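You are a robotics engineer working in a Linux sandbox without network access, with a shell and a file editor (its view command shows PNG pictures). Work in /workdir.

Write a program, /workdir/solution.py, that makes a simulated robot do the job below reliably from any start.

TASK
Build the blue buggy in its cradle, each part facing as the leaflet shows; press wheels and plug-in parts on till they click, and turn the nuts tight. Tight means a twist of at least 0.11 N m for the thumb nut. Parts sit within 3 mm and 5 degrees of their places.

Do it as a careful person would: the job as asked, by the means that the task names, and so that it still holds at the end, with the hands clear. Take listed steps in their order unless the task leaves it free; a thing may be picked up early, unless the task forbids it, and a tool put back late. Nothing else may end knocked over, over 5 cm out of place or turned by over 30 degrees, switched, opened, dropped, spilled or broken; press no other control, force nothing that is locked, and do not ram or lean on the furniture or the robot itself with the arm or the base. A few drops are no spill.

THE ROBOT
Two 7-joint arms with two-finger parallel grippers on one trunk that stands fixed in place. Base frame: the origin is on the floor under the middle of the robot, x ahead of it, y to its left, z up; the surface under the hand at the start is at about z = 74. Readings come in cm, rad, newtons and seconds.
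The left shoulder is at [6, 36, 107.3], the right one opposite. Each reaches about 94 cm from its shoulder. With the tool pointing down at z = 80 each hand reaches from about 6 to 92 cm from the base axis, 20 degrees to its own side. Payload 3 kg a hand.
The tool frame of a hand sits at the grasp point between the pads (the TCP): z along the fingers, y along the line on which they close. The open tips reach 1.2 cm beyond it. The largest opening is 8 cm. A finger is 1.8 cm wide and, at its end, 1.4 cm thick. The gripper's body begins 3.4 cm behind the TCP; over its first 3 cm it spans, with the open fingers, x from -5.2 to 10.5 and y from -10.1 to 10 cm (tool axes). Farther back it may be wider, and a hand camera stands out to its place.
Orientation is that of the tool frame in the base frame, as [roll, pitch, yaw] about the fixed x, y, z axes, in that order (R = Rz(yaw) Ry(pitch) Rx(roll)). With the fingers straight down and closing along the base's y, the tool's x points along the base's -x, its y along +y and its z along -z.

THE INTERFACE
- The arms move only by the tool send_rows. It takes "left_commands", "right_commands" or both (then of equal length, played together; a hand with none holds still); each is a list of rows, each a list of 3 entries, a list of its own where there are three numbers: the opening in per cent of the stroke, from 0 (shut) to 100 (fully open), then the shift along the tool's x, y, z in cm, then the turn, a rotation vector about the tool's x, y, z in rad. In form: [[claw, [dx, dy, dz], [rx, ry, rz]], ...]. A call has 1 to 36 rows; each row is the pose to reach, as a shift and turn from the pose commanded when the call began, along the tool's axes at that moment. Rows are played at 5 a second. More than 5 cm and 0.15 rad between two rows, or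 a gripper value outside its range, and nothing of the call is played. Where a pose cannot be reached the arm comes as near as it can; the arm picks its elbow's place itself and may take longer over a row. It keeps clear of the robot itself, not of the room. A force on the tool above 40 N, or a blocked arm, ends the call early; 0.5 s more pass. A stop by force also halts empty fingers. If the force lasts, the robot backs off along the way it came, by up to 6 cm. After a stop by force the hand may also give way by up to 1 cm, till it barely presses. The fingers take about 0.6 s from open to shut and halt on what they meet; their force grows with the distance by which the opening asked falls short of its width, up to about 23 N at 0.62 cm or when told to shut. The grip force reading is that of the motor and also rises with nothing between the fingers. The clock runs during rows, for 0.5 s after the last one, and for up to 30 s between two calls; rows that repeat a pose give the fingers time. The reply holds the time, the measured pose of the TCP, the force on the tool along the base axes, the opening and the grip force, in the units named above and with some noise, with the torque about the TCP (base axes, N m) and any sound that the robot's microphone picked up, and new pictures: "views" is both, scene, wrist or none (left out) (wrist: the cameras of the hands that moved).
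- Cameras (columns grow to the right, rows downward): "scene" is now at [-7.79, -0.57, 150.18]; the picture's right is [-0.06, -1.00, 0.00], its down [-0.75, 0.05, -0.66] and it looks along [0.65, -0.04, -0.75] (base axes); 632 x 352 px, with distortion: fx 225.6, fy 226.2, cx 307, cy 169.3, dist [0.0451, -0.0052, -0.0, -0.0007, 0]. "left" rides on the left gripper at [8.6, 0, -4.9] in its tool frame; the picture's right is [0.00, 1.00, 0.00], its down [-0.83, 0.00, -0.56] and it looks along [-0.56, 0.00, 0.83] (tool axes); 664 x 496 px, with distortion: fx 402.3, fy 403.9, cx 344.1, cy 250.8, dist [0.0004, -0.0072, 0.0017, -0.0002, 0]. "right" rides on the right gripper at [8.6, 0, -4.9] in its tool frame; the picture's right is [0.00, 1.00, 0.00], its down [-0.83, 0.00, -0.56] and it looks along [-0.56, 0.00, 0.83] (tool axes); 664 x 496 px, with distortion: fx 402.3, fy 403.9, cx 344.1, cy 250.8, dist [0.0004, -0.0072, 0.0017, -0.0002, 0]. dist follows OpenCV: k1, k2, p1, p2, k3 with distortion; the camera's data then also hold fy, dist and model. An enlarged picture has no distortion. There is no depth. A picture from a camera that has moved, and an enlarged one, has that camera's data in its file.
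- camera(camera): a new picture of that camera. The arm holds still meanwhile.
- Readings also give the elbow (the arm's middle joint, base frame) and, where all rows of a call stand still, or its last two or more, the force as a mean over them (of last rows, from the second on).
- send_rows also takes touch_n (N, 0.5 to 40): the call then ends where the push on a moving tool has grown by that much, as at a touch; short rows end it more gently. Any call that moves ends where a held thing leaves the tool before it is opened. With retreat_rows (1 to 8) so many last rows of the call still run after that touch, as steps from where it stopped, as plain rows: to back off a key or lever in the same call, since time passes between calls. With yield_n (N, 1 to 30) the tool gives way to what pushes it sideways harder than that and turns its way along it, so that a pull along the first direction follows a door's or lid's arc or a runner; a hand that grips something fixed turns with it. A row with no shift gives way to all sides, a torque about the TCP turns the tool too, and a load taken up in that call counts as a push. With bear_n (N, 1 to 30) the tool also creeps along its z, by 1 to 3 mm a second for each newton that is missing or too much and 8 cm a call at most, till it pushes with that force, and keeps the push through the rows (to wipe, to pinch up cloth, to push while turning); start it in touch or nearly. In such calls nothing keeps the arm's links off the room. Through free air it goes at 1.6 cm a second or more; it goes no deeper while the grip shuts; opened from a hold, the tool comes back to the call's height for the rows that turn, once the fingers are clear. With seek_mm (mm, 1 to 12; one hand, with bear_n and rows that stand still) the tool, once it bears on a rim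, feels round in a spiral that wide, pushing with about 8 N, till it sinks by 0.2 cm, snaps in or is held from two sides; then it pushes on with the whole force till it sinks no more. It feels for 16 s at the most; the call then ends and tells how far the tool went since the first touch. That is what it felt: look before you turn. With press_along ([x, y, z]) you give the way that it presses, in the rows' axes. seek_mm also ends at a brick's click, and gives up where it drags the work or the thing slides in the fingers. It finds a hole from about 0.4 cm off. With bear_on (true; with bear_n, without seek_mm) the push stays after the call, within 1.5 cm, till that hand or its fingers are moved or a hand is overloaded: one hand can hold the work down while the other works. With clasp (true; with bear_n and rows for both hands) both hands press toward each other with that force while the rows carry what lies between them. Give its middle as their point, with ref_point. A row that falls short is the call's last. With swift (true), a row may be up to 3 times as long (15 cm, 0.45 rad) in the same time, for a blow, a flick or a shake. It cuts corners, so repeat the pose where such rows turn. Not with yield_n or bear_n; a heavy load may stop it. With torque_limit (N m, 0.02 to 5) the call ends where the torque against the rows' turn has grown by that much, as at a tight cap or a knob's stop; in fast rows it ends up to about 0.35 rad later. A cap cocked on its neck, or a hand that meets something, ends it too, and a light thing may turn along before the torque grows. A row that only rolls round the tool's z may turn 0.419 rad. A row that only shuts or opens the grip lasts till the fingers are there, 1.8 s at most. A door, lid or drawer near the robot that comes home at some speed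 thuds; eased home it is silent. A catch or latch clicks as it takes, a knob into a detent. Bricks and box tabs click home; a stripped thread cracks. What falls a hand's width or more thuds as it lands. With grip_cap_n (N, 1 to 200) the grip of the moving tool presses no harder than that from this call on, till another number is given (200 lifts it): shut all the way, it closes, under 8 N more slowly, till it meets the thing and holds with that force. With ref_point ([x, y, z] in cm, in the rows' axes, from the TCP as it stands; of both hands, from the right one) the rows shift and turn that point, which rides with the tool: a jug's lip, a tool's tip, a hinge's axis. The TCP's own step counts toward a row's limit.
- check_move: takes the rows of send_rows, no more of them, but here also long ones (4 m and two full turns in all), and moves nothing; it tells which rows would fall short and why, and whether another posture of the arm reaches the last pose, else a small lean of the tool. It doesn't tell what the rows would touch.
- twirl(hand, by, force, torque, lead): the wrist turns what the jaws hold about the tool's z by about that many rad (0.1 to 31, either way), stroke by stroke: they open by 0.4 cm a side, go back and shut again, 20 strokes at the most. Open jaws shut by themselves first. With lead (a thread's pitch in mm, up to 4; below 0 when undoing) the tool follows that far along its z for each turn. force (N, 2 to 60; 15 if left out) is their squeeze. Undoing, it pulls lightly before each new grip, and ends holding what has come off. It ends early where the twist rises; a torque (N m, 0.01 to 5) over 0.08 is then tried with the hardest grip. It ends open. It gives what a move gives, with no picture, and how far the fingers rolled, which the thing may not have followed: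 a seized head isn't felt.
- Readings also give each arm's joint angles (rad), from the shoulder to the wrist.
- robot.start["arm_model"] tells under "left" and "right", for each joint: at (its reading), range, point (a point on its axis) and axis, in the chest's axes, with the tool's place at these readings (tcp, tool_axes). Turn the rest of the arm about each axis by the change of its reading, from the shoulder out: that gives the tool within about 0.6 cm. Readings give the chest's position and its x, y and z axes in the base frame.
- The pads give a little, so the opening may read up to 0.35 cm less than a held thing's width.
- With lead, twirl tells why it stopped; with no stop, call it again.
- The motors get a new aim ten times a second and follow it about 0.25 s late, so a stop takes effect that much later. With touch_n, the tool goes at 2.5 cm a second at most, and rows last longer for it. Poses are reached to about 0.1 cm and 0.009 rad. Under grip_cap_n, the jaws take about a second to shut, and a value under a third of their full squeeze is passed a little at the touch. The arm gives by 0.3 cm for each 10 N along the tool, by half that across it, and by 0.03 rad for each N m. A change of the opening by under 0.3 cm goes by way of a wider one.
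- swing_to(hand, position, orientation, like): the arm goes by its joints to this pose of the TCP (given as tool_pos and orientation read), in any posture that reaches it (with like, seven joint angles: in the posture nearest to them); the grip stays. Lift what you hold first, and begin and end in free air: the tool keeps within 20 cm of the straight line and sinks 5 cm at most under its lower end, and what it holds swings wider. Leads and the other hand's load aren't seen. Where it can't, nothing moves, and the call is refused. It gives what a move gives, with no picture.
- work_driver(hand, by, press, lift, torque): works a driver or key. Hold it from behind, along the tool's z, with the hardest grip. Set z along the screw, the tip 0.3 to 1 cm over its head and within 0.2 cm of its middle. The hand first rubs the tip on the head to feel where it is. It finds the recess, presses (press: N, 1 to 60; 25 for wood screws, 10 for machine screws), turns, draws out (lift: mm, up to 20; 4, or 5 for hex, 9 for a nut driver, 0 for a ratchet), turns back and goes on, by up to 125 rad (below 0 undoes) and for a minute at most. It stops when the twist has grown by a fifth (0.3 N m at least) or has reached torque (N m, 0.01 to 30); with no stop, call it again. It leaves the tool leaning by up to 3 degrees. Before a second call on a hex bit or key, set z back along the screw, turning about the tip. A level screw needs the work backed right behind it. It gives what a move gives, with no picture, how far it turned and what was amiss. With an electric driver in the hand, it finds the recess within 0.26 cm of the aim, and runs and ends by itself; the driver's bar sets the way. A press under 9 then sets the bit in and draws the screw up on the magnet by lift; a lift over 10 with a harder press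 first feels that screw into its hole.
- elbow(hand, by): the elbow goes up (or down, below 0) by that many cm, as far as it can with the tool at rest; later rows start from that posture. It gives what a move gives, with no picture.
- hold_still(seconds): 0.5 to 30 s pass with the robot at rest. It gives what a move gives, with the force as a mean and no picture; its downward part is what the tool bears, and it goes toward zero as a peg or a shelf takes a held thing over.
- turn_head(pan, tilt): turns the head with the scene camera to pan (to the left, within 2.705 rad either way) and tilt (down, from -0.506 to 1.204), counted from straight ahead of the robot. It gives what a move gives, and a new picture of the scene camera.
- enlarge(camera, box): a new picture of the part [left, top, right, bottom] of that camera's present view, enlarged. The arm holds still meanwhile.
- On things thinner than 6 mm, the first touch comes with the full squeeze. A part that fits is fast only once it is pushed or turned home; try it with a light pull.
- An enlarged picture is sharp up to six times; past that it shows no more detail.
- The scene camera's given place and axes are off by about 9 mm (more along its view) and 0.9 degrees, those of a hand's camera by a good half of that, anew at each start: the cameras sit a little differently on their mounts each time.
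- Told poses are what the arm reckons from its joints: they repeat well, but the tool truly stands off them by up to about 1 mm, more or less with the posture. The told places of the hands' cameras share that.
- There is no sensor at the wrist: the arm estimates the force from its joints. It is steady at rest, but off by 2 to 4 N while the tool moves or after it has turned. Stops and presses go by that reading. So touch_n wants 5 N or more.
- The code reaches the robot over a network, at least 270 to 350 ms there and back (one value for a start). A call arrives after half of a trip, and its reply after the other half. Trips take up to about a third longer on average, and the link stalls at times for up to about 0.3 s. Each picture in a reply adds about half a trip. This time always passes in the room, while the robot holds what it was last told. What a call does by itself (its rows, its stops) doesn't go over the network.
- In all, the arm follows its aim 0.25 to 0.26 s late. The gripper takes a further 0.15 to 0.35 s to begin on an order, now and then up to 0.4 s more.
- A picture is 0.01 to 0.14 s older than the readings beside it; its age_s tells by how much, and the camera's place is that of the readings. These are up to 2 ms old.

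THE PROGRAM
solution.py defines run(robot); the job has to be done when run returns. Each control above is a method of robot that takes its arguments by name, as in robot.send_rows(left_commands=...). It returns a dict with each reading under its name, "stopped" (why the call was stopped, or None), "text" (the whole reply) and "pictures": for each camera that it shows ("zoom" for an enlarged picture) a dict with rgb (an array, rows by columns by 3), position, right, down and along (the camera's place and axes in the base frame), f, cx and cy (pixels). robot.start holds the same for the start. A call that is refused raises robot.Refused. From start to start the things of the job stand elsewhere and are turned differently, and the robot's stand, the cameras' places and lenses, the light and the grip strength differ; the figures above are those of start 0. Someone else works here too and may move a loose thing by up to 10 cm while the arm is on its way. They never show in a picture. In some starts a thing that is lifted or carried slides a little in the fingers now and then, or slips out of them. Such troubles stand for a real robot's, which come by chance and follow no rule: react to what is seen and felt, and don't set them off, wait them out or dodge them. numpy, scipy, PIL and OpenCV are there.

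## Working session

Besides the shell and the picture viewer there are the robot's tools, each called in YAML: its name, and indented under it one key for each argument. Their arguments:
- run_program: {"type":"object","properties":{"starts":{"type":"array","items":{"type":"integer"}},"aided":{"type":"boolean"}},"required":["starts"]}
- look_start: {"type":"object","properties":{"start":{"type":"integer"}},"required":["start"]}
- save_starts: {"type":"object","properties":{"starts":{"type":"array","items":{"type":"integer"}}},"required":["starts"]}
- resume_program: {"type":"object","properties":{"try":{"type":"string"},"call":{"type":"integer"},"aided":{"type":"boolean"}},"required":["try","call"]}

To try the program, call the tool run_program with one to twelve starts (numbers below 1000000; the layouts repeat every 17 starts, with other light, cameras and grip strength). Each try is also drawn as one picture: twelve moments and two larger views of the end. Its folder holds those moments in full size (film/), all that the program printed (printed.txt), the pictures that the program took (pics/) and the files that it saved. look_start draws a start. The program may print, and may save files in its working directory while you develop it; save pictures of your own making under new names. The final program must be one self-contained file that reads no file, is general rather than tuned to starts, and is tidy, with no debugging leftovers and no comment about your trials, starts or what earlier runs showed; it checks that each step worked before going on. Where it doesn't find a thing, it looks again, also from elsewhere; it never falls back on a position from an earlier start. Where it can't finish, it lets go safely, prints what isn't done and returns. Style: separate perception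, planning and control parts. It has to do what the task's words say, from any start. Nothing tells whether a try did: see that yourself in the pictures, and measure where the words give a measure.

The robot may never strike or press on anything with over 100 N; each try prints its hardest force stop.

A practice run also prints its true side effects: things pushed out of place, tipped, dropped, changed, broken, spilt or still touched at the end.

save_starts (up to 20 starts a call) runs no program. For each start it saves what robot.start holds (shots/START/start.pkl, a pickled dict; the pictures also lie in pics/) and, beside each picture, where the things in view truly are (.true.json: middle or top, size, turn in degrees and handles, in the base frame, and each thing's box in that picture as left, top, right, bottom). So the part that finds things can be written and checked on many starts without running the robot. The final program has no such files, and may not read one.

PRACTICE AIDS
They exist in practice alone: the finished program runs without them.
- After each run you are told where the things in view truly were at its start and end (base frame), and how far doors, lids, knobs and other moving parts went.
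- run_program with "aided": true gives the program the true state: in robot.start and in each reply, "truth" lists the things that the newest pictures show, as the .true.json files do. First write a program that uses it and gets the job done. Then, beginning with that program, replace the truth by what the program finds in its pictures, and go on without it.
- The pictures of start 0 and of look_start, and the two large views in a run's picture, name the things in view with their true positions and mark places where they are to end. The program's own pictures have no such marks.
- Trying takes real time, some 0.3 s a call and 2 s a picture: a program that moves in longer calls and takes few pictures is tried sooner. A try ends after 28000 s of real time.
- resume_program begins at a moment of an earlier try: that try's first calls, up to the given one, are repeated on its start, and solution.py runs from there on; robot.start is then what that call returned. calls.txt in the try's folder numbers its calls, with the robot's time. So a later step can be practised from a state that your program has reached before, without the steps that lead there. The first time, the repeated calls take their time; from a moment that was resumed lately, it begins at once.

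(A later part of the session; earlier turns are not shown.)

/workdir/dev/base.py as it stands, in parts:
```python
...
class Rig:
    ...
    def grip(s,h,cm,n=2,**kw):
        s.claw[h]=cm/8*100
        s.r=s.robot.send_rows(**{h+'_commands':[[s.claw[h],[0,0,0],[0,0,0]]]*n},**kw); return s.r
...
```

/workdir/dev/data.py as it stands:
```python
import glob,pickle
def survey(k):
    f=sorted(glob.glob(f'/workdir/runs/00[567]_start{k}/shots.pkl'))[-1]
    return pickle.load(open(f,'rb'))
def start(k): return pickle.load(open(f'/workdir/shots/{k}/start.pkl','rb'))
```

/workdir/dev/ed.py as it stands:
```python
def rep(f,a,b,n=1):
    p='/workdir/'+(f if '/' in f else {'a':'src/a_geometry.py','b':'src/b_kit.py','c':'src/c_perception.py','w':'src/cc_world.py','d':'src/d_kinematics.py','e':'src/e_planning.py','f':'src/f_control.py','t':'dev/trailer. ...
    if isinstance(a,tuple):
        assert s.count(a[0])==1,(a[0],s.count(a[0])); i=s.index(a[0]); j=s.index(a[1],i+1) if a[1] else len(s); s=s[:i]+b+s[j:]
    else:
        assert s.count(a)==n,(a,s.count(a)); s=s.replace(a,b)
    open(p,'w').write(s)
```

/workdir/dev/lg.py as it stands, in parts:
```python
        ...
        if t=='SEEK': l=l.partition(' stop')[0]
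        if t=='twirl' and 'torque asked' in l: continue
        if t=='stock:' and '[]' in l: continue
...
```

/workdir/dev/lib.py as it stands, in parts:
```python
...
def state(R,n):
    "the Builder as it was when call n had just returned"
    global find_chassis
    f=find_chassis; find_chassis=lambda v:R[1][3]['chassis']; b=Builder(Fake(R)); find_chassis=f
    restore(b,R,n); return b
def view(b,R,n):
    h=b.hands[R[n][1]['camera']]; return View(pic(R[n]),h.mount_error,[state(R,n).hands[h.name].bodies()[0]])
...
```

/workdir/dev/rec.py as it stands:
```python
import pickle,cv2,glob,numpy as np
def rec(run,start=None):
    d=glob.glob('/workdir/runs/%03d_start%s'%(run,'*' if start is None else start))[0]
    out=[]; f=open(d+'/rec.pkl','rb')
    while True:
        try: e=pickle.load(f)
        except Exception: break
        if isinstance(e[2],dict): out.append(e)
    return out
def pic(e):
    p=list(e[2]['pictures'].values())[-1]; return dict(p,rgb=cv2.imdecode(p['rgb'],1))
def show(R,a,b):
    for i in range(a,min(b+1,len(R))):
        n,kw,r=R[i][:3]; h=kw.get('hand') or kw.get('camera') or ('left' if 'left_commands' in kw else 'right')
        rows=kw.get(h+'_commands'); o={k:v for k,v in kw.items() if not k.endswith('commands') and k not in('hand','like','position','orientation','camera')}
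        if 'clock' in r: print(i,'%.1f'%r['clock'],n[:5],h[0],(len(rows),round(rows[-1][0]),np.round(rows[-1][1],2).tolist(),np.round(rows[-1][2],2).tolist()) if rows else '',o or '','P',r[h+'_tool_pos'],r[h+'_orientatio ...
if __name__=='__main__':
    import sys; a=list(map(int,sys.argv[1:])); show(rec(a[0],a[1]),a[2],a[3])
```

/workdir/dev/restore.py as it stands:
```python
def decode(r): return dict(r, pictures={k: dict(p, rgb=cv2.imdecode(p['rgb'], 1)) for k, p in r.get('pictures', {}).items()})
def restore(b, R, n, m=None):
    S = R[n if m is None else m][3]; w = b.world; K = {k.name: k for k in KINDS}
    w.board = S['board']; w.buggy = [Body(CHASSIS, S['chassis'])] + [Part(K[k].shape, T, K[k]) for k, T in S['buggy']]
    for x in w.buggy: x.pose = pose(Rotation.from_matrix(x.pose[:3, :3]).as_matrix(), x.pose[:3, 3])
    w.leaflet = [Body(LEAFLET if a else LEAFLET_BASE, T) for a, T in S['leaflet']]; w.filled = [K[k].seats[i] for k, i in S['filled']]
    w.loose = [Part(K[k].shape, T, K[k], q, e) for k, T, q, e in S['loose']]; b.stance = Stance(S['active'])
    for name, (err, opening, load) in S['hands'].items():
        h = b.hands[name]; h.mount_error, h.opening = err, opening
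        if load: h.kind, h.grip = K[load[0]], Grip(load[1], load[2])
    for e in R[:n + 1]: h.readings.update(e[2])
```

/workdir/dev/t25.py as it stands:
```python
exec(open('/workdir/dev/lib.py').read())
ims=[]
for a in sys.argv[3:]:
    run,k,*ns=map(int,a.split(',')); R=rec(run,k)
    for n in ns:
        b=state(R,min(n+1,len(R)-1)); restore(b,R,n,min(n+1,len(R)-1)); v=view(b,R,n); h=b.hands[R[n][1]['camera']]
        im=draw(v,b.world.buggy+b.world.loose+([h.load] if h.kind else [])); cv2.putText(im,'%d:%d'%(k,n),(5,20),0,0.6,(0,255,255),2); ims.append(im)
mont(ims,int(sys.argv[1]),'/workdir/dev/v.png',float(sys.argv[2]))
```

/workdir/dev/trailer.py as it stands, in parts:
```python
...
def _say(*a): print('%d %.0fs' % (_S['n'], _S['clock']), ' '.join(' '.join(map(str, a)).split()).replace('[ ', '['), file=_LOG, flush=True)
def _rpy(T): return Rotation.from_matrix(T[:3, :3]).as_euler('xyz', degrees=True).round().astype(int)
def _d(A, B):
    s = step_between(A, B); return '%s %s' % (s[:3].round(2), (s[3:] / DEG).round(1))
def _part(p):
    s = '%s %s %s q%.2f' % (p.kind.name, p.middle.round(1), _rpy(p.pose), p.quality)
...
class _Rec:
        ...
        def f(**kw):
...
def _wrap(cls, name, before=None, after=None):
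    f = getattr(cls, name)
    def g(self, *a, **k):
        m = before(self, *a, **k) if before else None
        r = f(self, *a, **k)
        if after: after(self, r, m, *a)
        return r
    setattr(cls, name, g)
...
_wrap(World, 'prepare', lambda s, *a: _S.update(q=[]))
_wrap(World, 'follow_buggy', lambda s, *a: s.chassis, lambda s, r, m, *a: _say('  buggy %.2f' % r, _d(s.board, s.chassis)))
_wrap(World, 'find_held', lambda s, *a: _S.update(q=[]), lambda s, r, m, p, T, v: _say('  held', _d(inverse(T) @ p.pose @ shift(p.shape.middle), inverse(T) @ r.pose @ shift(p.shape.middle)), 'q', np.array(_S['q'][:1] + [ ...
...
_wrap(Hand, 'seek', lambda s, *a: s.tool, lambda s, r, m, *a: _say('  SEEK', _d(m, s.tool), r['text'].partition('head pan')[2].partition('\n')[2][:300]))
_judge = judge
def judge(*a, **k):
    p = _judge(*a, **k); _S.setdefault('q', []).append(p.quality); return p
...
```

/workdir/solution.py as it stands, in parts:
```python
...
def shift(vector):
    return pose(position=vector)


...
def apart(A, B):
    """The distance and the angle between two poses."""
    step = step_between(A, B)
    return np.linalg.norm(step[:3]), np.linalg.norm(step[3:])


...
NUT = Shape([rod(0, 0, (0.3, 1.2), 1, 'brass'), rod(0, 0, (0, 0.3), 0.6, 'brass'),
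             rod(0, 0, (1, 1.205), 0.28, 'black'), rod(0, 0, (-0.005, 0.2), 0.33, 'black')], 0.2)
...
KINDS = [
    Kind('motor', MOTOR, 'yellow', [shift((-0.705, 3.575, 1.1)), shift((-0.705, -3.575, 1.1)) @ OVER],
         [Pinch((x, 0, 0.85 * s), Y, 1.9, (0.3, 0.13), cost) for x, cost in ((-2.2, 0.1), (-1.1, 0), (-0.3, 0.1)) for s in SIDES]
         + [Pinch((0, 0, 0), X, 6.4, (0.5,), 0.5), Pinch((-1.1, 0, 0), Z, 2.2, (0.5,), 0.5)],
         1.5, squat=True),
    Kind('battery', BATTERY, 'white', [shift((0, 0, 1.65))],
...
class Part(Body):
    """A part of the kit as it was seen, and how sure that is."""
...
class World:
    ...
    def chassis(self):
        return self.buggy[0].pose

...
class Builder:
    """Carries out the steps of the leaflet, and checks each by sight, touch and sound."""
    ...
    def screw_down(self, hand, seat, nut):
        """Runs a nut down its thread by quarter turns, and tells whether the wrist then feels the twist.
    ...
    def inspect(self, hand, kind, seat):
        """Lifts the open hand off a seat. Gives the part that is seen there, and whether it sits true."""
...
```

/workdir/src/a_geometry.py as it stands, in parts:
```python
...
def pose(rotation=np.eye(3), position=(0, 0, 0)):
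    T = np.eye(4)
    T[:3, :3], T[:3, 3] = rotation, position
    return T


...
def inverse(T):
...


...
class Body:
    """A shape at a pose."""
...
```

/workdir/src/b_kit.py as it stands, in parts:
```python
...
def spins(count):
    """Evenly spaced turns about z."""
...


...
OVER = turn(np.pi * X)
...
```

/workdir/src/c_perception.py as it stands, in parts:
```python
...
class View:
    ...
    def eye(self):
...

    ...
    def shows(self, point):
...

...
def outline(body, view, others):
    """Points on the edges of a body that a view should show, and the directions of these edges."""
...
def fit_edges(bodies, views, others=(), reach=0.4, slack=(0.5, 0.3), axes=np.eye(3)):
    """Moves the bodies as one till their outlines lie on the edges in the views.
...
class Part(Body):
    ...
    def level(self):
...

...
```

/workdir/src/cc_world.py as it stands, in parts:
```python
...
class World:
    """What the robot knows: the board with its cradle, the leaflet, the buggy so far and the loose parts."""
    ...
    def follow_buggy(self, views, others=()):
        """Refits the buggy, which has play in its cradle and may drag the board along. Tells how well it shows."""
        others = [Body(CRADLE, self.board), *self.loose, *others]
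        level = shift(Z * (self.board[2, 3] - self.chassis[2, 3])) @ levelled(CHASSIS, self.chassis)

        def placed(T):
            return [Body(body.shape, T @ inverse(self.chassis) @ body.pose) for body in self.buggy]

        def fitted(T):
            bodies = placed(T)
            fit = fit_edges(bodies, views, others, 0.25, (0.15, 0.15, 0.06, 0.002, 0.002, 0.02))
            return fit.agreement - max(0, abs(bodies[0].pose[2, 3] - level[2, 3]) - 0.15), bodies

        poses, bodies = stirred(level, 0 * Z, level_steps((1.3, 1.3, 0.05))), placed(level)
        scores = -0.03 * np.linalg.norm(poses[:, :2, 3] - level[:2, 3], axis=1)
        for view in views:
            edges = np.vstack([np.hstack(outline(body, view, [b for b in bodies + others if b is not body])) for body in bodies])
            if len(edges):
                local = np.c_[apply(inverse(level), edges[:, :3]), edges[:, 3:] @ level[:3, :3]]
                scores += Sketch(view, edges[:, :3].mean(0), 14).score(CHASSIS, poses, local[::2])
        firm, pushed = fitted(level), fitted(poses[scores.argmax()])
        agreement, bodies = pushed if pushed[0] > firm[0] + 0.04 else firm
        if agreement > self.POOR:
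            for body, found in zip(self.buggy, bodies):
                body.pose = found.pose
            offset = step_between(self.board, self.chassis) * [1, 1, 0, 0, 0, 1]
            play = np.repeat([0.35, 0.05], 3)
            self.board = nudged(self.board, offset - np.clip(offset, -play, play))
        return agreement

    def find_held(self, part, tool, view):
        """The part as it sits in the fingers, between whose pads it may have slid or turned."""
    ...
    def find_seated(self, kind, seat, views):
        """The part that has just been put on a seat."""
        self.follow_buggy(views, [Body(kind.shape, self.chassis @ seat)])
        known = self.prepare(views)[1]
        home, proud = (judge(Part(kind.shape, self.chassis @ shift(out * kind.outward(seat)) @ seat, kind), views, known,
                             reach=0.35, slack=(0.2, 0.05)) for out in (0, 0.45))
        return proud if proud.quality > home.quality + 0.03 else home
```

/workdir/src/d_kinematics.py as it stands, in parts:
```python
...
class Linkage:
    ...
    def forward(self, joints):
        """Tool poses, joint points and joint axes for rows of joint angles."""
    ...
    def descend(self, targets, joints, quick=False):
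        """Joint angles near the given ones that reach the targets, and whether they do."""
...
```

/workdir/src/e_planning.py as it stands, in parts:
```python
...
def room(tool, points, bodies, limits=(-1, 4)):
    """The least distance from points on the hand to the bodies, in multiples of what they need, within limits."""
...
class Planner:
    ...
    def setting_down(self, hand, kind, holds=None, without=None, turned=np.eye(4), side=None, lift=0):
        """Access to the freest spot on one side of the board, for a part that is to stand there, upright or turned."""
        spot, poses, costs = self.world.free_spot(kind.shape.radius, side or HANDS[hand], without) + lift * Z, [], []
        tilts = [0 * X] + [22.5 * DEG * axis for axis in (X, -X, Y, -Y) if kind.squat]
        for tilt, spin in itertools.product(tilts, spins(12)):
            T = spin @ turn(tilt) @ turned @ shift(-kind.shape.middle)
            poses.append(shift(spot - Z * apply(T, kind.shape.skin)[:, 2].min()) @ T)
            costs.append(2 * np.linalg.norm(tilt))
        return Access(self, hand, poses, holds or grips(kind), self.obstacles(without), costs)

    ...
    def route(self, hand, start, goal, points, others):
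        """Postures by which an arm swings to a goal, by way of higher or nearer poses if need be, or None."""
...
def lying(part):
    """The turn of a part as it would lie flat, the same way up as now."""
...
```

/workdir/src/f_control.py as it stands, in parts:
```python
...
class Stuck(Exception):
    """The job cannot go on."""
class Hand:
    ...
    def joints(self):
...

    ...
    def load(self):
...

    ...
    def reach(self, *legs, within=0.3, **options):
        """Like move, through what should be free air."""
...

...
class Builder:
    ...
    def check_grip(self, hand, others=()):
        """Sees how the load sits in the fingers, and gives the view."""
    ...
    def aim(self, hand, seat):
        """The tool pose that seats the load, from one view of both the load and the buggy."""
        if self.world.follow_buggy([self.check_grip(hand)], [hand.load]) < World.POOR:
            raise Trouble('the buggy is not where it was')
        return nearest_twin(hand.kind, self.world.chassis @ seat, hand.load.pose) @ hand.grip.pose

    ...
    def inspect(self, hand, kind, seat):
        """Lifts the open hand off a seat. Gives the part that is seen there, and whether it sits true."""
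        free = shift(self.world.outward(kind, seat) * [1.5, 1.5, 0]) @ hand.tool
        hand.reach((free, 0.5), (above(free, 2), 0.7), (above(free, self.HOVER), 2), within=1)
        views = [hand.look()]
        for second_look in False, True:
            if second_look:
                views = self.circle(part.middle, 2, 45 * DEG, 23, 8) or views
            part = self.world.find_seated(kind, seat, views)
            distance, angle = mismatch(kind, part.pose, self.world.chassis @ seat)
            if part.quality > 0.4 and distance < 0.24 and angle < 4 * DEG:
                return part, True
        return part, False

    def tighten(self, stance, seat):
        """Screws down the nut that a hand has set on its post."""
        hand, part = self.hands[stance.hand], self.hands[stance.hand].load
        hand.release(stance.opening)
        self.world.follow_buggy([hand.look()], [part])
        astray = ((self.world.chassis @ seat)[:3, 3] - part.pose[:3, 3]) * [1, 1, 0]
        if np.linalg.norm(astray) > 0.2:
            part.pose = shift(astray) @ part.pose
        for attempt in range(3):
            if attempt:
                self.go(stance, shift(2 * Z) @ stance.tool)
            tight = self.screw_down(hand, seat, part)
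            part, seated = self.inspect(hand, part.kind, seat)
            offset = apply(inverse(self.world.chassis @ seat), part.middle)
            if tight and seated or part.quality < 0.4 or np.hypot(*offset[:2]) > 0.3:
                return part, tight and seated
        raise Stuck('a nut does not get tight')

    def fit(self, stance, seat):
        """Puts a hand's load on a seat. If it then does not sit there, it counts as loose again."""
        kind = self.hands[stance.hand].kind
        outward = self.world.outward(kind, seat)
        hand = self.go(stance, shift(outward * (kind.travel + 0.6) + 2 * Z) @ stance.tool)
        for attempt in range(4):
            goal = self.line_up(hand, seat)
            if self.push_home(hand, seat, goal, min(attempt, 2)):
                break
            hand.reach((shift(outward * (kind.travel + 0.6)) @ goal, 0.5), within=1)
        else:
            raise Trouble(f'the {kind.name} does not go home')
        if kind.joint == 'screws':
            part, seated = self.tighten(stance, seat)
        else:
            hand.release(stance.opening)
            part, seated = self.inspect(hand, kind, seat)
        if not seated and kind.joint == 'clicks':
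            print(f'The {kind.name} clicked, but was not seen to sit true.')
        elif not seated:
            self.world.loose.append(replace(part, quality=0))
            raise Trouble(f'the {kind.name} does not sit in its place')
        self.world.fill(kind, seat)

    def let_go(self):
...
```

```bash
cd /workdir; cat > /tmp/e3.py <<'EOF'
import sys; sys.path.insert(0,'/workdir/dev')
from ed import rep
rep('f',("                if np.abs(route[0] - hand.joints).max() < 0.3:","        return hand\n\n    def rest"),'''                if np.abs(route[0] - hand.joints).max() > 0.25:
                    route.insert(0, (hand.joints + route[0]) / 2)
                else:
                    hand.reach((hand.linkage.tool_at(route.pop(0)), 2), within=1)
''')
rep('f',"tool = self.linkage.forward(joints[None])[0][0]","tool = self.linkage.tool_at(joints)")
rep('d',"    def descend(self","    def tool_at(self, joints):\n        return self.forward(joints[None])[0][0]\n\n    def descend(self")
rep('e',"        turns = np.eye(4), lying(load), pose(load.pose[:3, :3]), pose((OVER @ inverse(grip.pose))[:3, :3])\n",
"        hanging = replace(load, pose=pose((OVER @ inverse(grip.pose))[:3, :3]))\n        turns = np.eye(4), lying(hanging), lying(load), hanging.pose\n")
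rep('w',"(distance > 0.6 or angle > 0.4):\n            return False","(distance > 0.6 or angle > 0.4):\n            part.pose = rival.pose\n            return False")
EOF
python /tmp/e3.py; for k in 28 29 30 33 38 26 31; do echo $k $(grep ' buggy ' runs/021_start$k/log.txt | awk '$3=="buggy"{printf "%s ", $4*100}'); done; for k in 28 29 30 33 38 40; do python dev/lg.py 21 $k | head -12 | cut -c1-150; done
```

```text
28 71 68 72 67 70 68 72 72 69 77 77 74 78 77 79 76 76 74 73 73 74 73 70 68 72 71 71 85 80 82 79 79 75 73 70 19 18 24 18 21 21
29 76 72 76 77 76 75 79 74 74 81 80 78 80 84 84 77 73 72 72 72 67 37 26 83 79 66 78 75 74 80 82 79 78 86 76 71 72 15 15 18
30 72 69 73 66 64 65 75 67 69 80 79 78 76 73 74 73 76 77 67 69 66 75 71 68 79 77 78 79 80 81 78 81 72 67 69 21 21 18 14 12 9 17 24 26 22 17 25 16 27
33 82 77 82 73 76 75 80 72 71 72 72 73 80 78 79 74 75 75 78 79 78 80 77 76 76 74 73 73 71 78 76 72 78 79 77 76 17 12 16 10
38 68 66 69 66 64 67 75 67 71 79 74 73 74 74 74 69 71 67 72 74 77 65 70 60 82 81 75 77 78 73 72 15 17 14 27 10 19 15 16
26 74 69 75 75 75 75 74 69 72 76 76 75 74 75 75 79 75 77 79 84 82 78 79 77 78 77 78 82 78 77 75 76 72 78 72 72 71 81 75 71 69 72 77 70 74 80 74 79 75 79 80 64 67 69 79 78 79 74 75 72 71 69 71
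31 69 67 73 71 73 73 75 70 68 76 80 79 81 83 81 71 71 72 75 78 79 76 63 67 78 79 81 79 77 76 72 70 77 77 78 80 73 70 70 77 81 80 79 87 76 82 81 83 81 71 72 73 79 77 79 82 82 81 68 70 71
== 28 L11
30 51s stock: missing ['spacer'] chassis [43.05 1.03 78.43]
146 292s examine spacer [50.6 -28.2 76.3] [90 0 45] q0.20 err[1.8 -25.66 -4. ] 2 moved 0.83 0.64
168 337s examine spacer [77.5 -19.4 75.5] [-40 65 -66] q0.42 err[28.69 -16.93 -4.84] 2 moved 0.28 0.57
295 824s twirl the jaws are shut, and hold nothing F [-1.9, 0.9, -0.1] 0.0
296 826s twirl the jaws are shut, and hold nothing F [-2.1, 1.0, -0.2] 0.0
297 828s twirl the jaws are shut, and hold nothing F [-2.2, 1.2, -0.3] 0.0
299 831s buggy 0.19 [-0.05 0.09 0.1 ] [0. 0.1 -1.8]
299 831s seated nut [-0.01 0.05 -0.07] [-0.3 -0.2 -0. ] q0.09
304 842s buggy 0.18 [-0.05 0.09 0.1 ] [0. 0.1 -1.8]
304 842s seated nut [0.01 -0.02 -0.26] [-0.2 -0.3 -0.1] q0.09
304 842s TROUBLE the nut does not sit in its place
== 29 L12
147 295s buggy 0.37 [-0. 0.07 0. ] [-0.1 -0.1 -0.2]
149 298s buggy 0.26 [-0. 0.07 0. ] [-0.1 -0.1 -0.2]
149 298s TROUBLE the buggy is not where it was
196 390s swing_to stopped (left hand): the held thing left the tool F [-1.8, 0.0, -1.0]
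196 390s TROUBLE the nut slipped from the fingers
291 782s twirl the jaws are shut, and hold nothing F [0.1, 0.4, -1.7] 0.0
292 784s twirl the jaws are shut, and hold nothing F [-0.4, -0.2, -1.5] 0.0
293 786s twirl the jaws are shut, and hold nothing F [0.1, -0.3, -1.9] 0.0
295 789s buggy 0.15 [0.01 0.1 0.02] [-0.1 -0.1 -2. ]
295 789s seated nut [0.04 0. 0. ] [0. -0.4 0.1] q0.46
303 832s twirl the jaws are shut, and hold nothing F [1.0, 0.1, -0.1] 0.0
== 30 L13
90 194s held [0.03 -0.03 -0.23] [0.7 0.6 -0. ] q [0.71 0.98] err [0.02 -0.17 0.05]
162 326s confirm False nut [26. -5.8 74.5] [0 0 -92] q0.97 err[-0.11 5.01 -0.07] [0. 0. 0.] [0. 0. 0.] q [-0.13 0.45]
162 326s TROUBLE the nut does not lie as it did
170 343s forgot nut [26. -5.8 74.5] [0 0 -92] q0.00 err[-0.11 5.01 -0.07]
198 505s twirl None F [5.3, -0.7, -2.6] 10.001
209 554s TWIST [[-0.02, -0.03, 0.09, 0.08], [0.07, -0.06, -0.14, -0.08]]
224 588s SEEK [0.2 0.11 -0.35] [-0.2 0.3 -0.4]
247 714s TWIST [[0.08, -0.03, 0.15, 0.07], [0.07, -0.04, -0.07, 0.01]]
277 830s twirl the jaws are shut, and hold nothing F [0.6, 1.0, 1.4] 0.0
278 832s twirl the jaws are shut, and hold nothing F [0.7, 1.1, 1.4] 0.0
279 835s twirl the jaws are shut, and hold nothing F [0.6, 0.6, 1.2] 0.0
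== 33 L16
123 257s SEEK [0.05 -0.18 -5.02] [-0.3 -0. -0.5]
127 262s PLAN spacer [31.2 36.8 74.5] [-90 0 -134] q0.93 | l lean23 w1.2 c4.3 | r lean34 w1.2 c0.5 [-5.8 3.6] HANDOVER 8s
145 308s held [0.22 -0.02 -0.02] [0.1 4.1 0.1] q [0.46 0.7 ] err [0.02 -0.03 0.23]
147 310s held [-0.01 0.01 0.19] [-0. -4.1 -0. ] q [0.6 0.84] err [0.09 -0.03 0.01]
205 484s TWIST [[0.07, 0.2, 0.16, 0.06], [-0.02, -0.15, -0.23, -0.21]]
243 618s TWIST [[-0.03, 0.03, 0.02, -0.04], [-0.12, -0.31, -0.28, -0.27]]
271 727s twirl the jaws are shut, and hold nothing F [-0.3, 1.7, 1.5] 0.0
272 729s twirl the jaws are shut, and hold nothing F [-0.2, 1.6, 1.7] 0.0
273 732s twirl the jaws are shut, and hold nothing F [-0.5, 1.6, 1.6] 0.0
275 734s buggy 0.17 [-0.09 0.1 0.08] [0. 0.1 -2.1]
275 734s seated nut [0.02 -0.08 0.06] [0.1 -0.1 -0. ] q0.46
== 38 L4
213 539s twirl the jaws are shut, and hold nothing F [2.2, -0.2, 0.2] 0.0
214 541s twirl the jaws are shut, and hold nothing F [2.4, 0.1, 0.3] 0.0
215 543s twirl the jaws are shut, and hold nothing F [2.3, 0.2, 0.5] 0.0
217 546s buggy 0.15 [-0.03 0.25 0.1 ] [0. 0. -1.9]
217 546s seated nut [0.12 0.09 -0.08] [-0.4 0. 0. ] q0.01
222 556s buggy 0.17 [-0.03 0.25 0.1 ] [0. 0. -1.9]
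222 556s seated nut [-0.03 0.04 -0.04] [0.6 -1. 0. ] q-0.02
222 556s TROUBLE the nut does not sit in its place
232 582s examine nut [35. -2.5 82.6] [94 5 -10] q0.24 err[0.19 1.54 1.09] 2 moved 2.08 1.63
246 604s forgot driver [31.4 -5.9 76.8] [0 0 160] q0.94 err[0.9 -0.21 -0.07]
246 604s stock: missing ['nut'] chassis [42.9 1.27 78.38]
== 40 L6
30 49s stock: missing ['wheel'] chassis [48.02 6.02 78.43]
135 271s SEEK [0.01 0.05 -4.99] [0. 0. -0.5]
149 293s buggy 0.33 [-0.03 0.1 0.01] [-0. 0.1 -1. ]
149 293s TROUBLE the buggy is not where it was
154 300s held [-0. -0.06 -0.03] [2.7 1.5 0.2] q [0.56 0.57] err [-0.06 0.02 -0.05]
164 319s stock: missing ['wheel'] chassis [47.95 6.1 78.32]
170 332s forgot sensor [47.4 -19.1 77.2] [0 0 62] q0.97
170 332s forgot deck [52.5 -16.3 79.9] [1 -1 -30] q0.00 err[0.07 -0.28 1.85]
170 332s stock: missing ['wheel', 'sensor'] chassis [47.95 6.1 78.32]
276 790s PLAN nut [70.5 31.4 74.5] [0 0 -45] q0.97 | l lean11 w2.0 c0.9 | l lean11 w2.0 c0.3 SPOT 4s
283 810s TROUBLE the left arm has no free way
```

```bash
cd /workdir; rm -f dev/v.png; python dev/t25.py 2 0.9 21,29,147,149 21,40,149,154; grep -n "^1[4-9][0-9] " runs/021_start40/log.txt | cut -c1-150 | head -40
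```

```text
79:142 281s confirm True deck [54.9 -9. 77.3] [0 0 0] q0.94 err[-0.05 0.01 -0.05] [-0.1 0.03 0.08] [0.1 0.1 -0.1] q [1.04 1.04]
80:144 286s gap 1.33 22.2
81:147 290s held [0. -0.15 0.02] [-0.2 0.6 0.4] q [0.6 0.6] err [-0.06 0.01 0.07]
82:147 290s buggy 0.79 [-0.03 0.1 0.01] [-0. 0.1 -1. ]
83:149 293s held [0.02 0.1 0.01] [-0.1 0.1 -0.5] q [0.71 0.71] err [-0.09 0. 0.05]
84:149 293s buggy 0.33 [-0.03 0.1 0.01] [-0. 0.1 -1. ]
85:149 293s TROUBLE the buggy is not where it was
86:154 300s held [-0. -0.06 -0.03] [2.7 1.5 0.2] q [0.56 0.57] err [-0.06 0.02 -0.05]
87:155 302s send_rows stopped in row 3 (left hand): TOUCH F [0.5, -0.9, 1.6]
88:164 319s stock: missing ['wheel'] chassis [47.95 6.1 78.32]
89:170 332s forgot sensor [47.4 -19.1 77.2] [0 0 62] q0.97
90:170 332s forgot deck [52.5 -16.3 79.9] [1 -1 -30] q0.00 err[0.07 -0.28 1.85]
91:170 332s found deck [52.4 -16. 77.8] [-9 0 -28] q1.01 err[0.02 -0.05 -0.18]
92:170 332s stock: missing ['wheel', 'sensor'] chassis [47.95 6.1 78.32]
93:174 342s examine deck [52.4 -16. 77.9] [-9 0 -28] q1.03 err[-0.02 0.05 -0.09] 2 moved 0.14 0.00
94:174 342s PLAN deck [52.4 -16. 77.9] [-9 0 -28] q1.03 | r lean9 w1.4 c0.2 | r lean0 w1.4 c0.2 [0. 0.] 0s
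95:179 354s confirm True deck [52.5 -16. 78. ] [-9 0 -28] q1.03 err[0.07 0.02 0.01] [0.09 -0.03 0.1 ] [0.3 -0. 0.1] q [1.07 1.07]
96:181 359s gap 1.33 22.0
97:185 363s held [-0.13 0.09 -0.07] [-0.3 -0.1 0.4] q [0.64 0.64] err [0.09 -0.02 -0.01]
98:185 363s buggy 0.72 [0.15 0.03 0.11] [-0. -0. -0.7]
99:187 366s held [0.01 -0.04 -0.02] [0.1 -0. -0. ] q [0.73 0.72] err [0.03 -0. -0. ]
100:187 366s buggy 0.71 [0.12 -0. 0.03] [-0. 0. -0.7]
101:188 370s push True [0.01 0.04 0.13] [0.3 -0. -0.3] dF [-2.1 -0.9 3.9]
102:191 374s buggy 0.71 [0.07 0.02 0.01] [-0. 0. -0.8]
103:191 374s seated deck [0.01 0.02 0.1 ] [0.2 -0.1 0.1] q0.75
104:191 374s PLAN nut [51.4 25.2 76.3] [0 0 -138] q1.00 | l lean0 w2.0 c0.2 | l lean0 w2.0 c0.1 [5.8 3.6] 1s
105:195 384s confirm True nut [51.4 25.2 76.3] [0 0 -138] q1.00 err[-0.03 -0.02 -0.06] [0.01 -0.06 0.01] [-0. -0. 0.] q [1.02 1.02]
106:197 389s gap 1.89 21.9
```

View /workdir/dev/v.png

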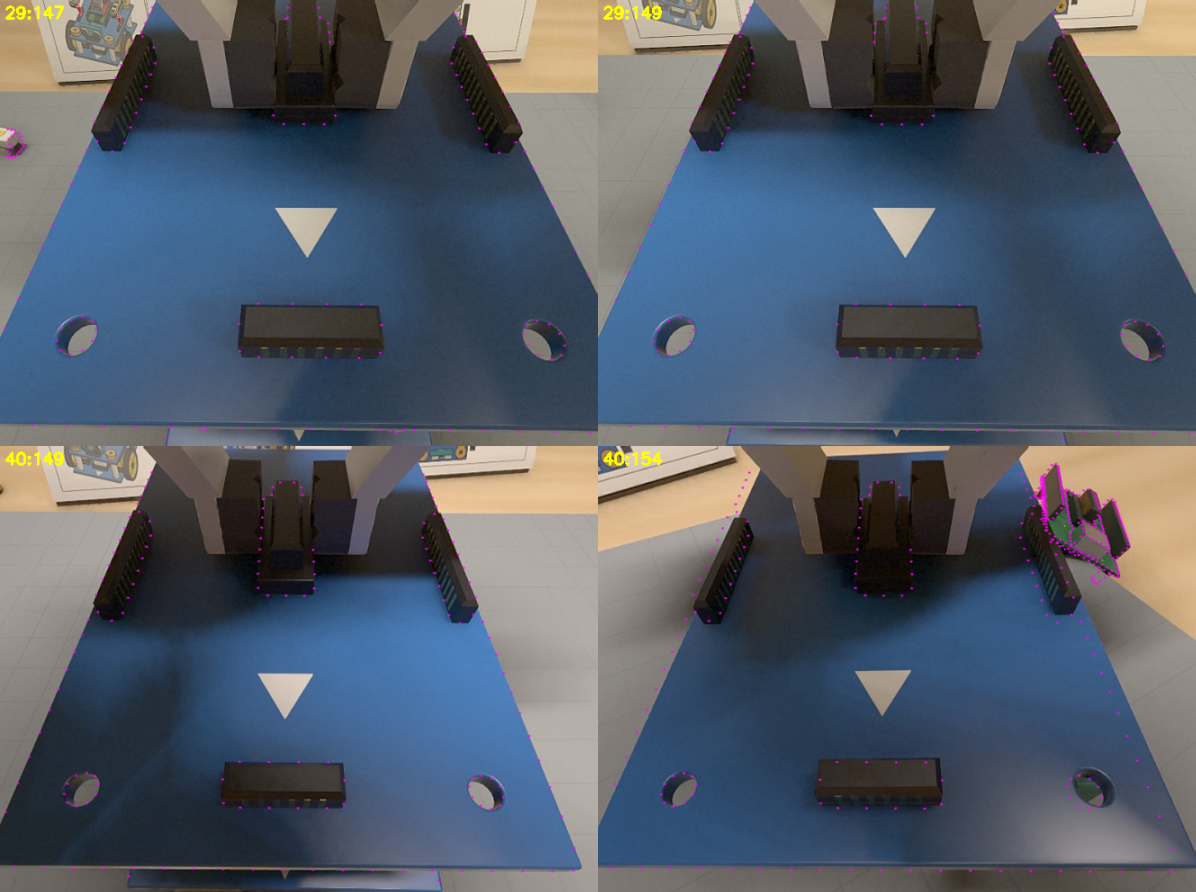

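```bash
cd /workdir; cat > /tmp/e4.py <<'EOF'
import sys; sys.path.insert(0,'/workdir/dev')
from ed import rep
rep('w','''may drag the board along. Tells how well it shows."""''','''may drag the board along.

        It gives False if the views have a fair sight of its place, and it is not there.
        """''')
rep('w',"        scores = -0.03 * np.linalg.norm(poses[:, :2, 3] - level[:2, 3], axis=1)\n","        scores, in_sight = -0.03 * np.linalg.norm(poses[:, :2, 3] - level[:2, 3], axis=1), 0\n")
rep('w',"            if len(edges):\n","            in_sight += len(edges)\n            if len(edges):\n")
rep('w',"        return agreement\n\n    def find_held","        return agreement > self.POOR or in_sight < 100\n\n    def find_held")
rep('w',"        self.follow_buggy(views, [Body(kind.shape, self.chassis @ seat)])\n","")
rep('f',"if self.world.follow_buggy([self.check_grip(hand)], [hand.load]) < World.POOR:","if not self.world.follow_buggy([self.check_grip(hand)], [hand.load]):")
rep('f',"            part = self.world.find_seated(kind, seat, views)\n","""            if not self.world.follow_buggy(views, [Body(kind.shape, self.world.chassis @ seat)]) and second_look:
                raise Stuck('the buggy has left its cradle')
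            part = self.world.find_seated(kind, seat, views)
""")
rep('f',"        raise Stuck('a nut does not get tight')\n","""        if not seated:
            raise Stuck('a nut does not go down its thread')
        print('A nut is down on the deck, but its twist was not felt.')
        return part, True
""")
rep('e',"            costs.append(2 * np.linalg.norm(tilt))\n","""            crowding = 2 - room(poses[-1], np.insert(kind.shape.skin, 3, 0.3, 1), others, (-1, 2))
            costs.append(2 * np.linalg.norm(tilt) + crowding ** 2)
""")
rep('e',"        for tilt, spin in itertools.product(tilts, spins(12)):\n","        others = [body for body in self.world.buggy + self.world.loose if body is not without]\n        for tilt, spin in itertools.product(tilts, spins(12)):\n")
rep('t',"_say('  buggy %.2f' % r, _d(s.board, s.chassis))","_say('  buggy %.2f' % max(_S['fit'][-2:]), _d(s.board, s.chassis), r)")
rep('t',"_judge = judge\n","_fit_edges = fit_edges\ndef fit_edges(*a, **k):\n    f = _fit_edges(*a, **k); _S['fit'] = _S.get('fit', [])[-1:] + [f.agreement]; return f\n_judge = judge\n")
rep('t',"_judge = judge\n","_wrap(Builder, 'screw_down', None, lambda s, r, m, *a: _say('  SCREW', r))\n_judge = judge\n")
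rep('dev/lg.py',"        if t=='twirl' and 'torque asked' in l: continue","        if 'torque grew' in l or t=='SCREW' and w[3]=='True': continue")
EOF
python /tmp/e4.py; cat > /tmp/d3.py <<'EOF'
exec(open('/workdir/dev/lib.py').read())
for k,ns in (29,range(100,200)),(31,range(30,409)):
  R=rec(21,k); out=[]
  for n in ns:
    if R[n][0]!='camera' or not R[n][3]['hands'][R[n][1]['camera']][2]: continue
    b=state(R,n); v=view(b,R,n); h=b.hands[R[n][1]['camera']]; w=b.world
    out.append((h.kind.name,sum(len(outline(x,v,[y for y in w.buggy+[h.load] if y is not x])[0]) for x in w.buggy)))
  print(out)
EOF
python /tmp/d3.py; sed -n 197,232p src/c_perception.py
```

```text
[('spacer', 368), ('spacer', 370), ('spacer', 296), ('spacer', 388), ('spacer', 330), ('deck', 32), ('deck', 2), ('deck', 0), ('deck', 113), ('deck', 69)]
[('motor', 370), ('motor', 241), ('motor', 402), ('motor', 268), ('battery', 364), ('battery', 288), ('spacer', 267), ('spacer', 239), ('spacer', 442), ('spacer', 324), ('spacer', 374), ('spacer', 300), ('spacer', 598), ('spacer', 531), ('deck', 77), ('deck', 48), ('nut', 286), ('nut', 278), ('nut', 263), ('nut', 268), ('nut', 454), ('nut', 406), ('nut', 492), ('nut', 424), ('wheel', 415), ('wheel', 200), ('wheel', 316), ('wheel', 392), ('computer', 294), ('computer', 264), ('driver', 0), ('driver', 427), ('driver', 375), ('sensor', 478), ('sensor', 447), ('strip', 745), ('strip', 544), ('strip', 626), ('strip', 372)]
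class Fit:
    """How a set of bodies matched the pictures."""
    agreement: float
    information: np.ndarray


def fit_edges(bodies, views, others=(), reach=0.4, slack=(0.5, 0.3), axes=np.eye(3)):
    """Moves the bodies as one till their outlines lie on the edges in the views.

    slack is how far their place and their turn may be off beforehand, as two numbers or as six along axes.
    """
    root = np.kron(np.eye(2), axes) / np.repeat(slack, 6 // len(slack))
    stiffness, moved = root @ root.T, np.zeros(6)
    for width in np.geomspace(reach, 0.1, 3 + round(2 * np.log2(reach / 0.1))):
        pivot, rows = bodies[0].middle, [np.zeros((0, 9))]
        for view, body in itertools.product(views, bodies):
            points, tangents = outline(body, view, [b for b in [*bodies, *others] if b is not body])
            if len(points):
                local = view.local(points)
                pixels, scale = view.pixels(local), view.focal / local[:, 2]
                normals = unit(view.project(points + 0.01 * tangents) - pixels)[:, ::-1] * [1, -1]
                offset, clarity = view.find_edges(pixels, normals, max(2, width * np.median(scale)))
                push = np.c_[normals, -dot(normals, local[:, :2]) / local[:, 2]] @ view.pose[:3, :3].T
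                rows.append(np.c_[push, np.cross(points - pivot, push), offset / scale, clarity, np.hypot(0.7 / scale, 0.025)])
        rows = np.vstack(rows)
        J, (offset, clarity, noise), step = rows[:, :6], rows[:, 6:].T, np.zeros(6)
        for tolerance in width * np.array([1, 0.6, 0.4, 0.3]):
            weight = clarity / (2 * noise * (1 + ((offset - J @ step) / np.hypot(tolerance, noise)) ** 2)) ** 2
            information = J.T @ (J * weight[:, None])
            step = np.linalg.solve(information + stiffness, J.T @ (weight * offset) - stiffness @ moved)
        moved += step
        for body in bodies:
            body.pose = nudged(shift(pivot), step) @ shift(-pivot) @ body.pose
    return Fit(np.sum(clarity * np.exp(-((offset - J @ step) / (2 * noise)) ** 2)) / (len(J) + 5), information)
```

```bash
cd /workdir; cat > /tmp/e5.py <<'EOF'
import sys; sys.path.insert(0,'/workdir/dev')
from ed import rep
rep('w',"        agreement, bodies = pushed if pushed[0] > firm[0] + 0.04 else firm\n","        hidden = in_sight < 150\n        agreement, bodies = pushed if pushed[0] > firm[0] + 0.04 and not hidden else firm\n")
rep('w',"return agreement > self.POOR or in_sight < 100","return agreement > self.POOR or hidden")
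EOF
python /tmp/e5.py; cat dev/restore.py; cat > /tmp/x.py <<'EOF'

import sys; sys.path.insert(0,'/workdir/dev')
from rec import rec
K={k.name:k for k in KINDS}
exec(open('/workdir/dev/restore.py').read())
def _run(robot):
    global find_chassis
    R=rec(21,39); live=robot.start; robot.start=decode(R[0][2]); find_chassis=lambda v:R[1][3]['chassis']; b=Builder(robot); restore(b,R,190); del R
    h=b.hands['left']; h.readings.update(live); seat=min(K['nut'].seats,key=lambda s:apart(b.world.chassis@s,h.tool)[0])
    nut=Part(NUT,shift(0.46*Z)@b.world.chassis@seat,K['nut'])
    b.screw_down(h,seat,nut); _say(b.inspect(h,K['nut'],seat)[1])
EOF
cat src/*.py dev/trailer.py /tmp/x.py > solution.py; python -m py_compile solution.py
```

```text
def decode(r): return dict(r, pictures={k: dict(p, rgb=cv2.imdecode(p['rgb'], 1)) for k, p in r.get('pictures', {}).items()})
def restore(b, R, n, m=None):
    S = R[n if m is None else m][3]; w = b.world; K = {k.name: k for k in KINDS}
    w.board = S['board']; w.buggy = [Body(CHASSIS, S['chassis'])] + [Part(K[k].shape, T, K[k]) for k, T in S['buggy']]
    for x in w.buggy: x.pose = pose(Rotation.from_matrix(x.pose[:3, :3]).as_matrix(), x.pose[:3, 3])
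    w.leaflet = [Body(LEAFLET if a else LEAFLET_BASE, T) for a, T in S['leaflet']]; w.filled = [K[k].seats[i] for k, i in S['filled']]
    w.loose = [Part(K[k].shape, T, K[k], q, e) for k, T, q, e in S['loose']]; b.stance = Stance(S['active'])
    for name, (err, opening, load) in S['hands'].items():
        h = b.hands[name]; h.mount_error, h.opening = err, opening
        if load: h.kind, h.grip = K[load[0]], Grip(load[1], load[2])
    for e in R[:n + 1]: h.readings.update(e[2])
```

resume_program:
  try: "021_start39"
  call: 190
  aided: true

```text
start 39: the program ran to its end; ended at 435 s after 27 calls; force stops 0; side effects: none; picture: runs/024_start39/film.png
truly, at the start (base frame, cm): drive motor middle [36.6, 19.4, 76.9], turned 5.0 degrees; drive motor middle [36.6, -7.3, 76.9], turned 175.0 degrees; buggy battery middle [47.2, 17.6, 77.4], turned 25.0 degrees; deck spacer middle [31.6, 6.0, 77.7], turned 165.0 degrees; deck spacer middle [48.6, 25.7, 77.7], turned 148.0 degrees; deck spacer middle [50.4, 38.7, 77.7], turned 82.0 degrees; deck spacer middle [56.8, 13.6, 77.7], turned 6.0 degrees; upper deck middle [51.2, -7.4, 77.4], turned 94.0 degrees; drive wheel middle [33.2, 42.2, 75.3], turned -179.0 degrees; drive wheel middle [29.2, -23.7, 76.5], turned -174.0 degrees; thumb nut middle [29.3, 29.6, 76.4], turned -1.0 degrees; thumb nut middle [41.1, 34.4, 76.4], turned 160.0 degrees; thumb nut middle [47.1, 46.8, 74.6], turned 148.0 degrees; thumb nut middle [26.4, 11.7, 74.6], turned 157.0 degrees; computer board middle [42.6, -23.2, 76.8], turned 10.0 degrees; driver board middle [56.3, 7.5, 76.9], turned 130.0 degrees
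truly, at the end (base frame, cm): upper deck middle [43.1, 6.1, 82.2], turned -90.0 degrees; drive wheel middle [33.2, 42.2, 75.3], turned -179.0 degrees; drive wheel middle [29.2, -23.7, 76.5], turned -174.0 degrees; thumb nut middle [29.3, 29.6, 76.4], turned -1.0 degrees; thumb nut middle [41.1, 34.4, 76.4], turned 160.0 degrees; thumb nut middle [48.8, 9.6, 83.6], turned 48.0 degrees; thumb nut middle [26.4, 11.7, 74.6], turned 157.0 degrees; computer board middle [42.6, -23.2, 76.8], turned 11.0 degrees; driver board middle [56.3, 7.5, 76.9], turned 130.0 degrees; range finder middle [26.3, -2.2, 76.1], turned 0.0 degrees; light bar middle [28.3, 19.6, 76.6], turned 58.0 degrees; light bar middle [64.4, 33.9, 74.8], turned -44.0 degrees; lower deck middle [43.0, 6.1, 80.1], turned -90.0 degrees; grey project board middle [44.0, 6.0, 76.2], turned -90.0 degrees; buggy leaflet middle [73.1, 3.9, 87.3], turned -95.0 degrees
```

```bash
cd /workdir; cut -c1-200 runs/024*/log.txt; python dev/rec.py 24 39 1 40 | cut -c1-200
```

```text
14 401s send_rows stopped in row 3 (left hand): the torque grew by the amount asked F [-0.5, 0.6, -0.4]
24 431s send_rows stopped in row 9 (left hand): the torque grew by the amount asked F [-1.3, 1.3, -0.9]
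25 432s SCREW True
27 434s buggy 0.82 [0.14 0.11 0.11] [0.1 -0. -0.3] True
27 434s seated nut [-0.04 0.03 0.3 ] [0.3 -0.4 0. ] q0.99
27 434s TROUBLE the left arm has no free way
27 434s TROUBLE the left arm has no free way
27 434s buggy 0.81 [0.14 0.12 0.11] [0.1 -0. -0.4] True
27 434s seated nut [-0.04 0.03 0.3 ] [0.3 -0.4 0. ] q0.99
27 434s False
27 434s END real 164s cpu 2s
1 379.9 send_ l (27, 34, [0.1, -0.03, -0.42], [-0.02, -0.04, 3.14])  P [48.66, 9.6, 85.01] [-3.139, -0.003, -0.53] F [0.4, -1.9, 2.0] T -0.26 g 2.72 0.1 
2 381.2 send_ l (2, 34, [0.0, 0.0, 0.0], [0.0, 0.0, 0.26])  P [48.64, 9.58, 85.11] [-3.14, -0.003, -0.794] F [0.5, -1.5, 2.8] T -0.26 g 2.72 0.1 
3 382.4 send_ l (2, 34, [0.03, -0.05, 0.76], [-0.0, -0.0, -0.01])  P [48.76, 9.64, 84.34] [-3.14, -0.004, -0.789] F [-0.9, -2.7, 2.1] T -0.28 g 2.72 0.1 
4 386.6 send_ l (30, 34, [0.0, 0.0, 0.0], [0.0, 0.0, 0.0]) {'grip_cap_n': 22} P [48.75, 9.64, 84.32] [-3.14, -0.002, -1.904] F [1.2, -1.2, 0.1] T -0.26 g 1.81 20.4 
5 387.8 send_ l (30, 34, [0.0, 0.0, 0.0], [0.0, 0.0, 0.0]) {'grip_cap_n': 22} P [48.74, 9.63, 84.32] [-3.14, 0.0, -1.904] F [1.4, -0.9, 0.2] T -0.24 g 1.81 20.4 
6 389.0 send_ l (30, 34, [0.0, 0.0, 0.0], [0.0, 0.0, 0.0]) {'grip_cap_n': 22} P [48.74, 9.63, 84.32] [-3.14, 0.0, -1.904] F [1.4, -1.0, 0.2] T -0.27 g 1.81 20.5 
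7 390.2 send_ l (30, 34, [0.0, 0.0, 0.0], [0.0, 0.0, 0.0]) {'grip_cap_n': 22} P [48.74, 9.63, 84.32] [-3.14, 0.0, -1.904] F [1.1, -0.5, 0.1] T -0.29 g 1.81 20.2 
8 391.4 send_ l (30, 34, [0.0, 0.0, 0.0], [0.0, 0.0, 0.0]) {'grip_cap_n': 22} P [48.74, 9.63, 84.32] [3.141, 0.0, -1.904] F [1.1, -0.6, 0.1] T -0.29 g 1.81 20.5 
9 392.6 send_ l (30, 34, [0.0, 0.0, 0.0], [0.0, 0.0, 0.0]) {'grip_cap_n': 22} P [48.74, 9.63, 84.32] [3.141, 0.0, -1.904] F [1.2, -0.6, -0.1] T -0.28 g 1.81 20.2 
10 393.8 send_ l (30, 34, [0.0, 0.0, 0.0], [0.0, 0.0, 0.0]) {'grip_cap_n': 22} P [48.74, 9.63, 84.32] [3.141, 0.0, -1.904] F [1.0, -0.2, 0.2] T -0.27 g 1.81 20.0 
11 395.1 send_ l (30, 34, [0.0, 0.0, 0.0], [0.0, 0.0, 0.0]) {'grip_cap_n': 22} P [48.74, 9.63, 84.32] [3.141, 0.0, -1.904] F [1.1, -0.5, -0.2] T -0.26 g 1.81 20.9 
12 396.3 send_ l (30, 34, [0.0, 0.0, 0.0], [0.0, 0.0, 0.0]) {'grip_cap_n': 22} P [48.74, 9.63, 84.32] [3.141, 0.0, -1.904] F [1.3, -0.4, -0.1] T -0.27 g 1.81 20.7 
13 399.6 send_ l (5, 0, [0.0, 0.0, 0.0], [-0.0, -0.0, -1.12])  P [48.7, 9.63, 84.3] [-3.138, -0.002, -0.785] F [5.0, -2.2, 2.0] T -0.38 g 1.92 19.9 
14 401.2 send_ l (10, 0, [0.0, 0.0, 0.0], [0.0, 0.0, 1.57]) {'torque_limit': 0.17} P [48.72, 9.66, 84.3] [-3.138, -0.002, -1.159] F [-0.5, 0.6, -0.4] T 0.09 g 1.92 20.8 stopped in row 3 (left hand): t
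15 404.6 send_ l (3, 0, [0.0, 0.0, 0.0], [-0.0, -0.0, -0.37])  P [48.78, 9.68, 84.28] [-3.138, -0.001, -0.787] F [-3.0, 1.1, -0.5] T 0.13 g 1.81 19.4 
16 407.1 send_ l (10, 0, [0.0, 0.0, 0.0], [0.0, 0.0, 1.57]) {'torque_limit': 0.17} P [48.86, 9.7, 84.28] [-3.138, -0.004, -1.907] F [-0.8, 0.8, 0.2] T 0.13 g 1.81 19.0 
17 410.1 send_ l (5, 0, [0.0, 0.0, 0.0], [-0.0, -0.0, -1.12])  P [48.81, 9.7, 84.31] [-3.137, -0.001, -0.784] F [-0.5, -1.8, -0.2] T 0.03 g 1.93 21.2 
18 413.0 send_ l (10, 0, [0.0, 0.0, 0.0], [0.0, 0.0, 1.57]) {'torque_limit': 0.17} P [48.86, 9.69, 84.3] [-3.138, -0.003, -1.901] F [-1.1, -0.4, -0.2] T 0.01 g 1.93 21.2 
19 416.0 send_ l (5, 0, [0.0, 0.0, 0.0], [-0.0, -0.0, -1.11])  P [48.82, 9.7, 84.36] [-3.138, -0.001, -0.79] F [-0.4, 1.5, 1.3] T 0.02 g 1.81 20.4 
20 418.4 send_ l (10, 0, [0.0, 0.0, 0.0], [0.0, 0.0, 1.57]) {'torque_limit': 0.17} P [48.88, 9.7, 84.34] [-3.138, -0.002, -1.906] F [-0.7, 1.1, 1.6] T 0.07 g 1.81 20.8 
21 421.6 send_ l (5, 0, [0.0, 0.0, 0.0], [-0.0, -0.0, -1.12])  P [48.81, 9.69, 84.3] [-3.136, 0.0, -0.787] F [0.3, -0.8, 3.4] T 0.03 g 1.93 21.0 
22 424.1 send_ l (10, 0, [0.0, 0.0, 0.0], [0.0, 0.0, 1.57]) {'torque_limit': 0.17} P [48.85, 9.69, 84.29] [-3.136, -0.002, -1.904] F [-0.8, 0.7, -1.3] T -0.06 g 1.93 20.8 
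23 427.3 send_ l (5, 0, [0.0, 0.0, 0.0], [-0.0, -0.0, -1.12])  P [48.8, 9.7, 84.28] [-3.135, 0.0, -0.785] F [-0.2, -1.4, -1.3] T -0.18 g 1.81 19.7 
24 430.6 send_ l (10, 0, [0.0, 0.0, 0.0], [0.0, 0.0, 1.57]) {'torque_limit': 0.17} P [48.84, 9.72, 84.26] [-3.137, -0.003, -1.901] F [-1.3, 1.3, -0.9] T 0.11 g 1.81 19.6 stopped in row 9 (left hand): 
25 432.1 send_ l (1, 34, [0.0, 0.0, 0.0], [0.0, 0.0, 0.0])  P [48.84, 9.72, 84.26] [-3.136, -0.003, -1.899] F [-1.3, 1.9, -0.9] T 0.12 g 2.72 0.1 
26 434.1 send_ l (6, 34, [0.01, 0.0, -5.0], [-0.0, -0.0, 0.0])  P [48.79, 9.78, 89.26] [-3.136, -0.003, -1.899] F [-2.4, 1.0, -1.5] T 0.14 g 2.72 0.1 
```

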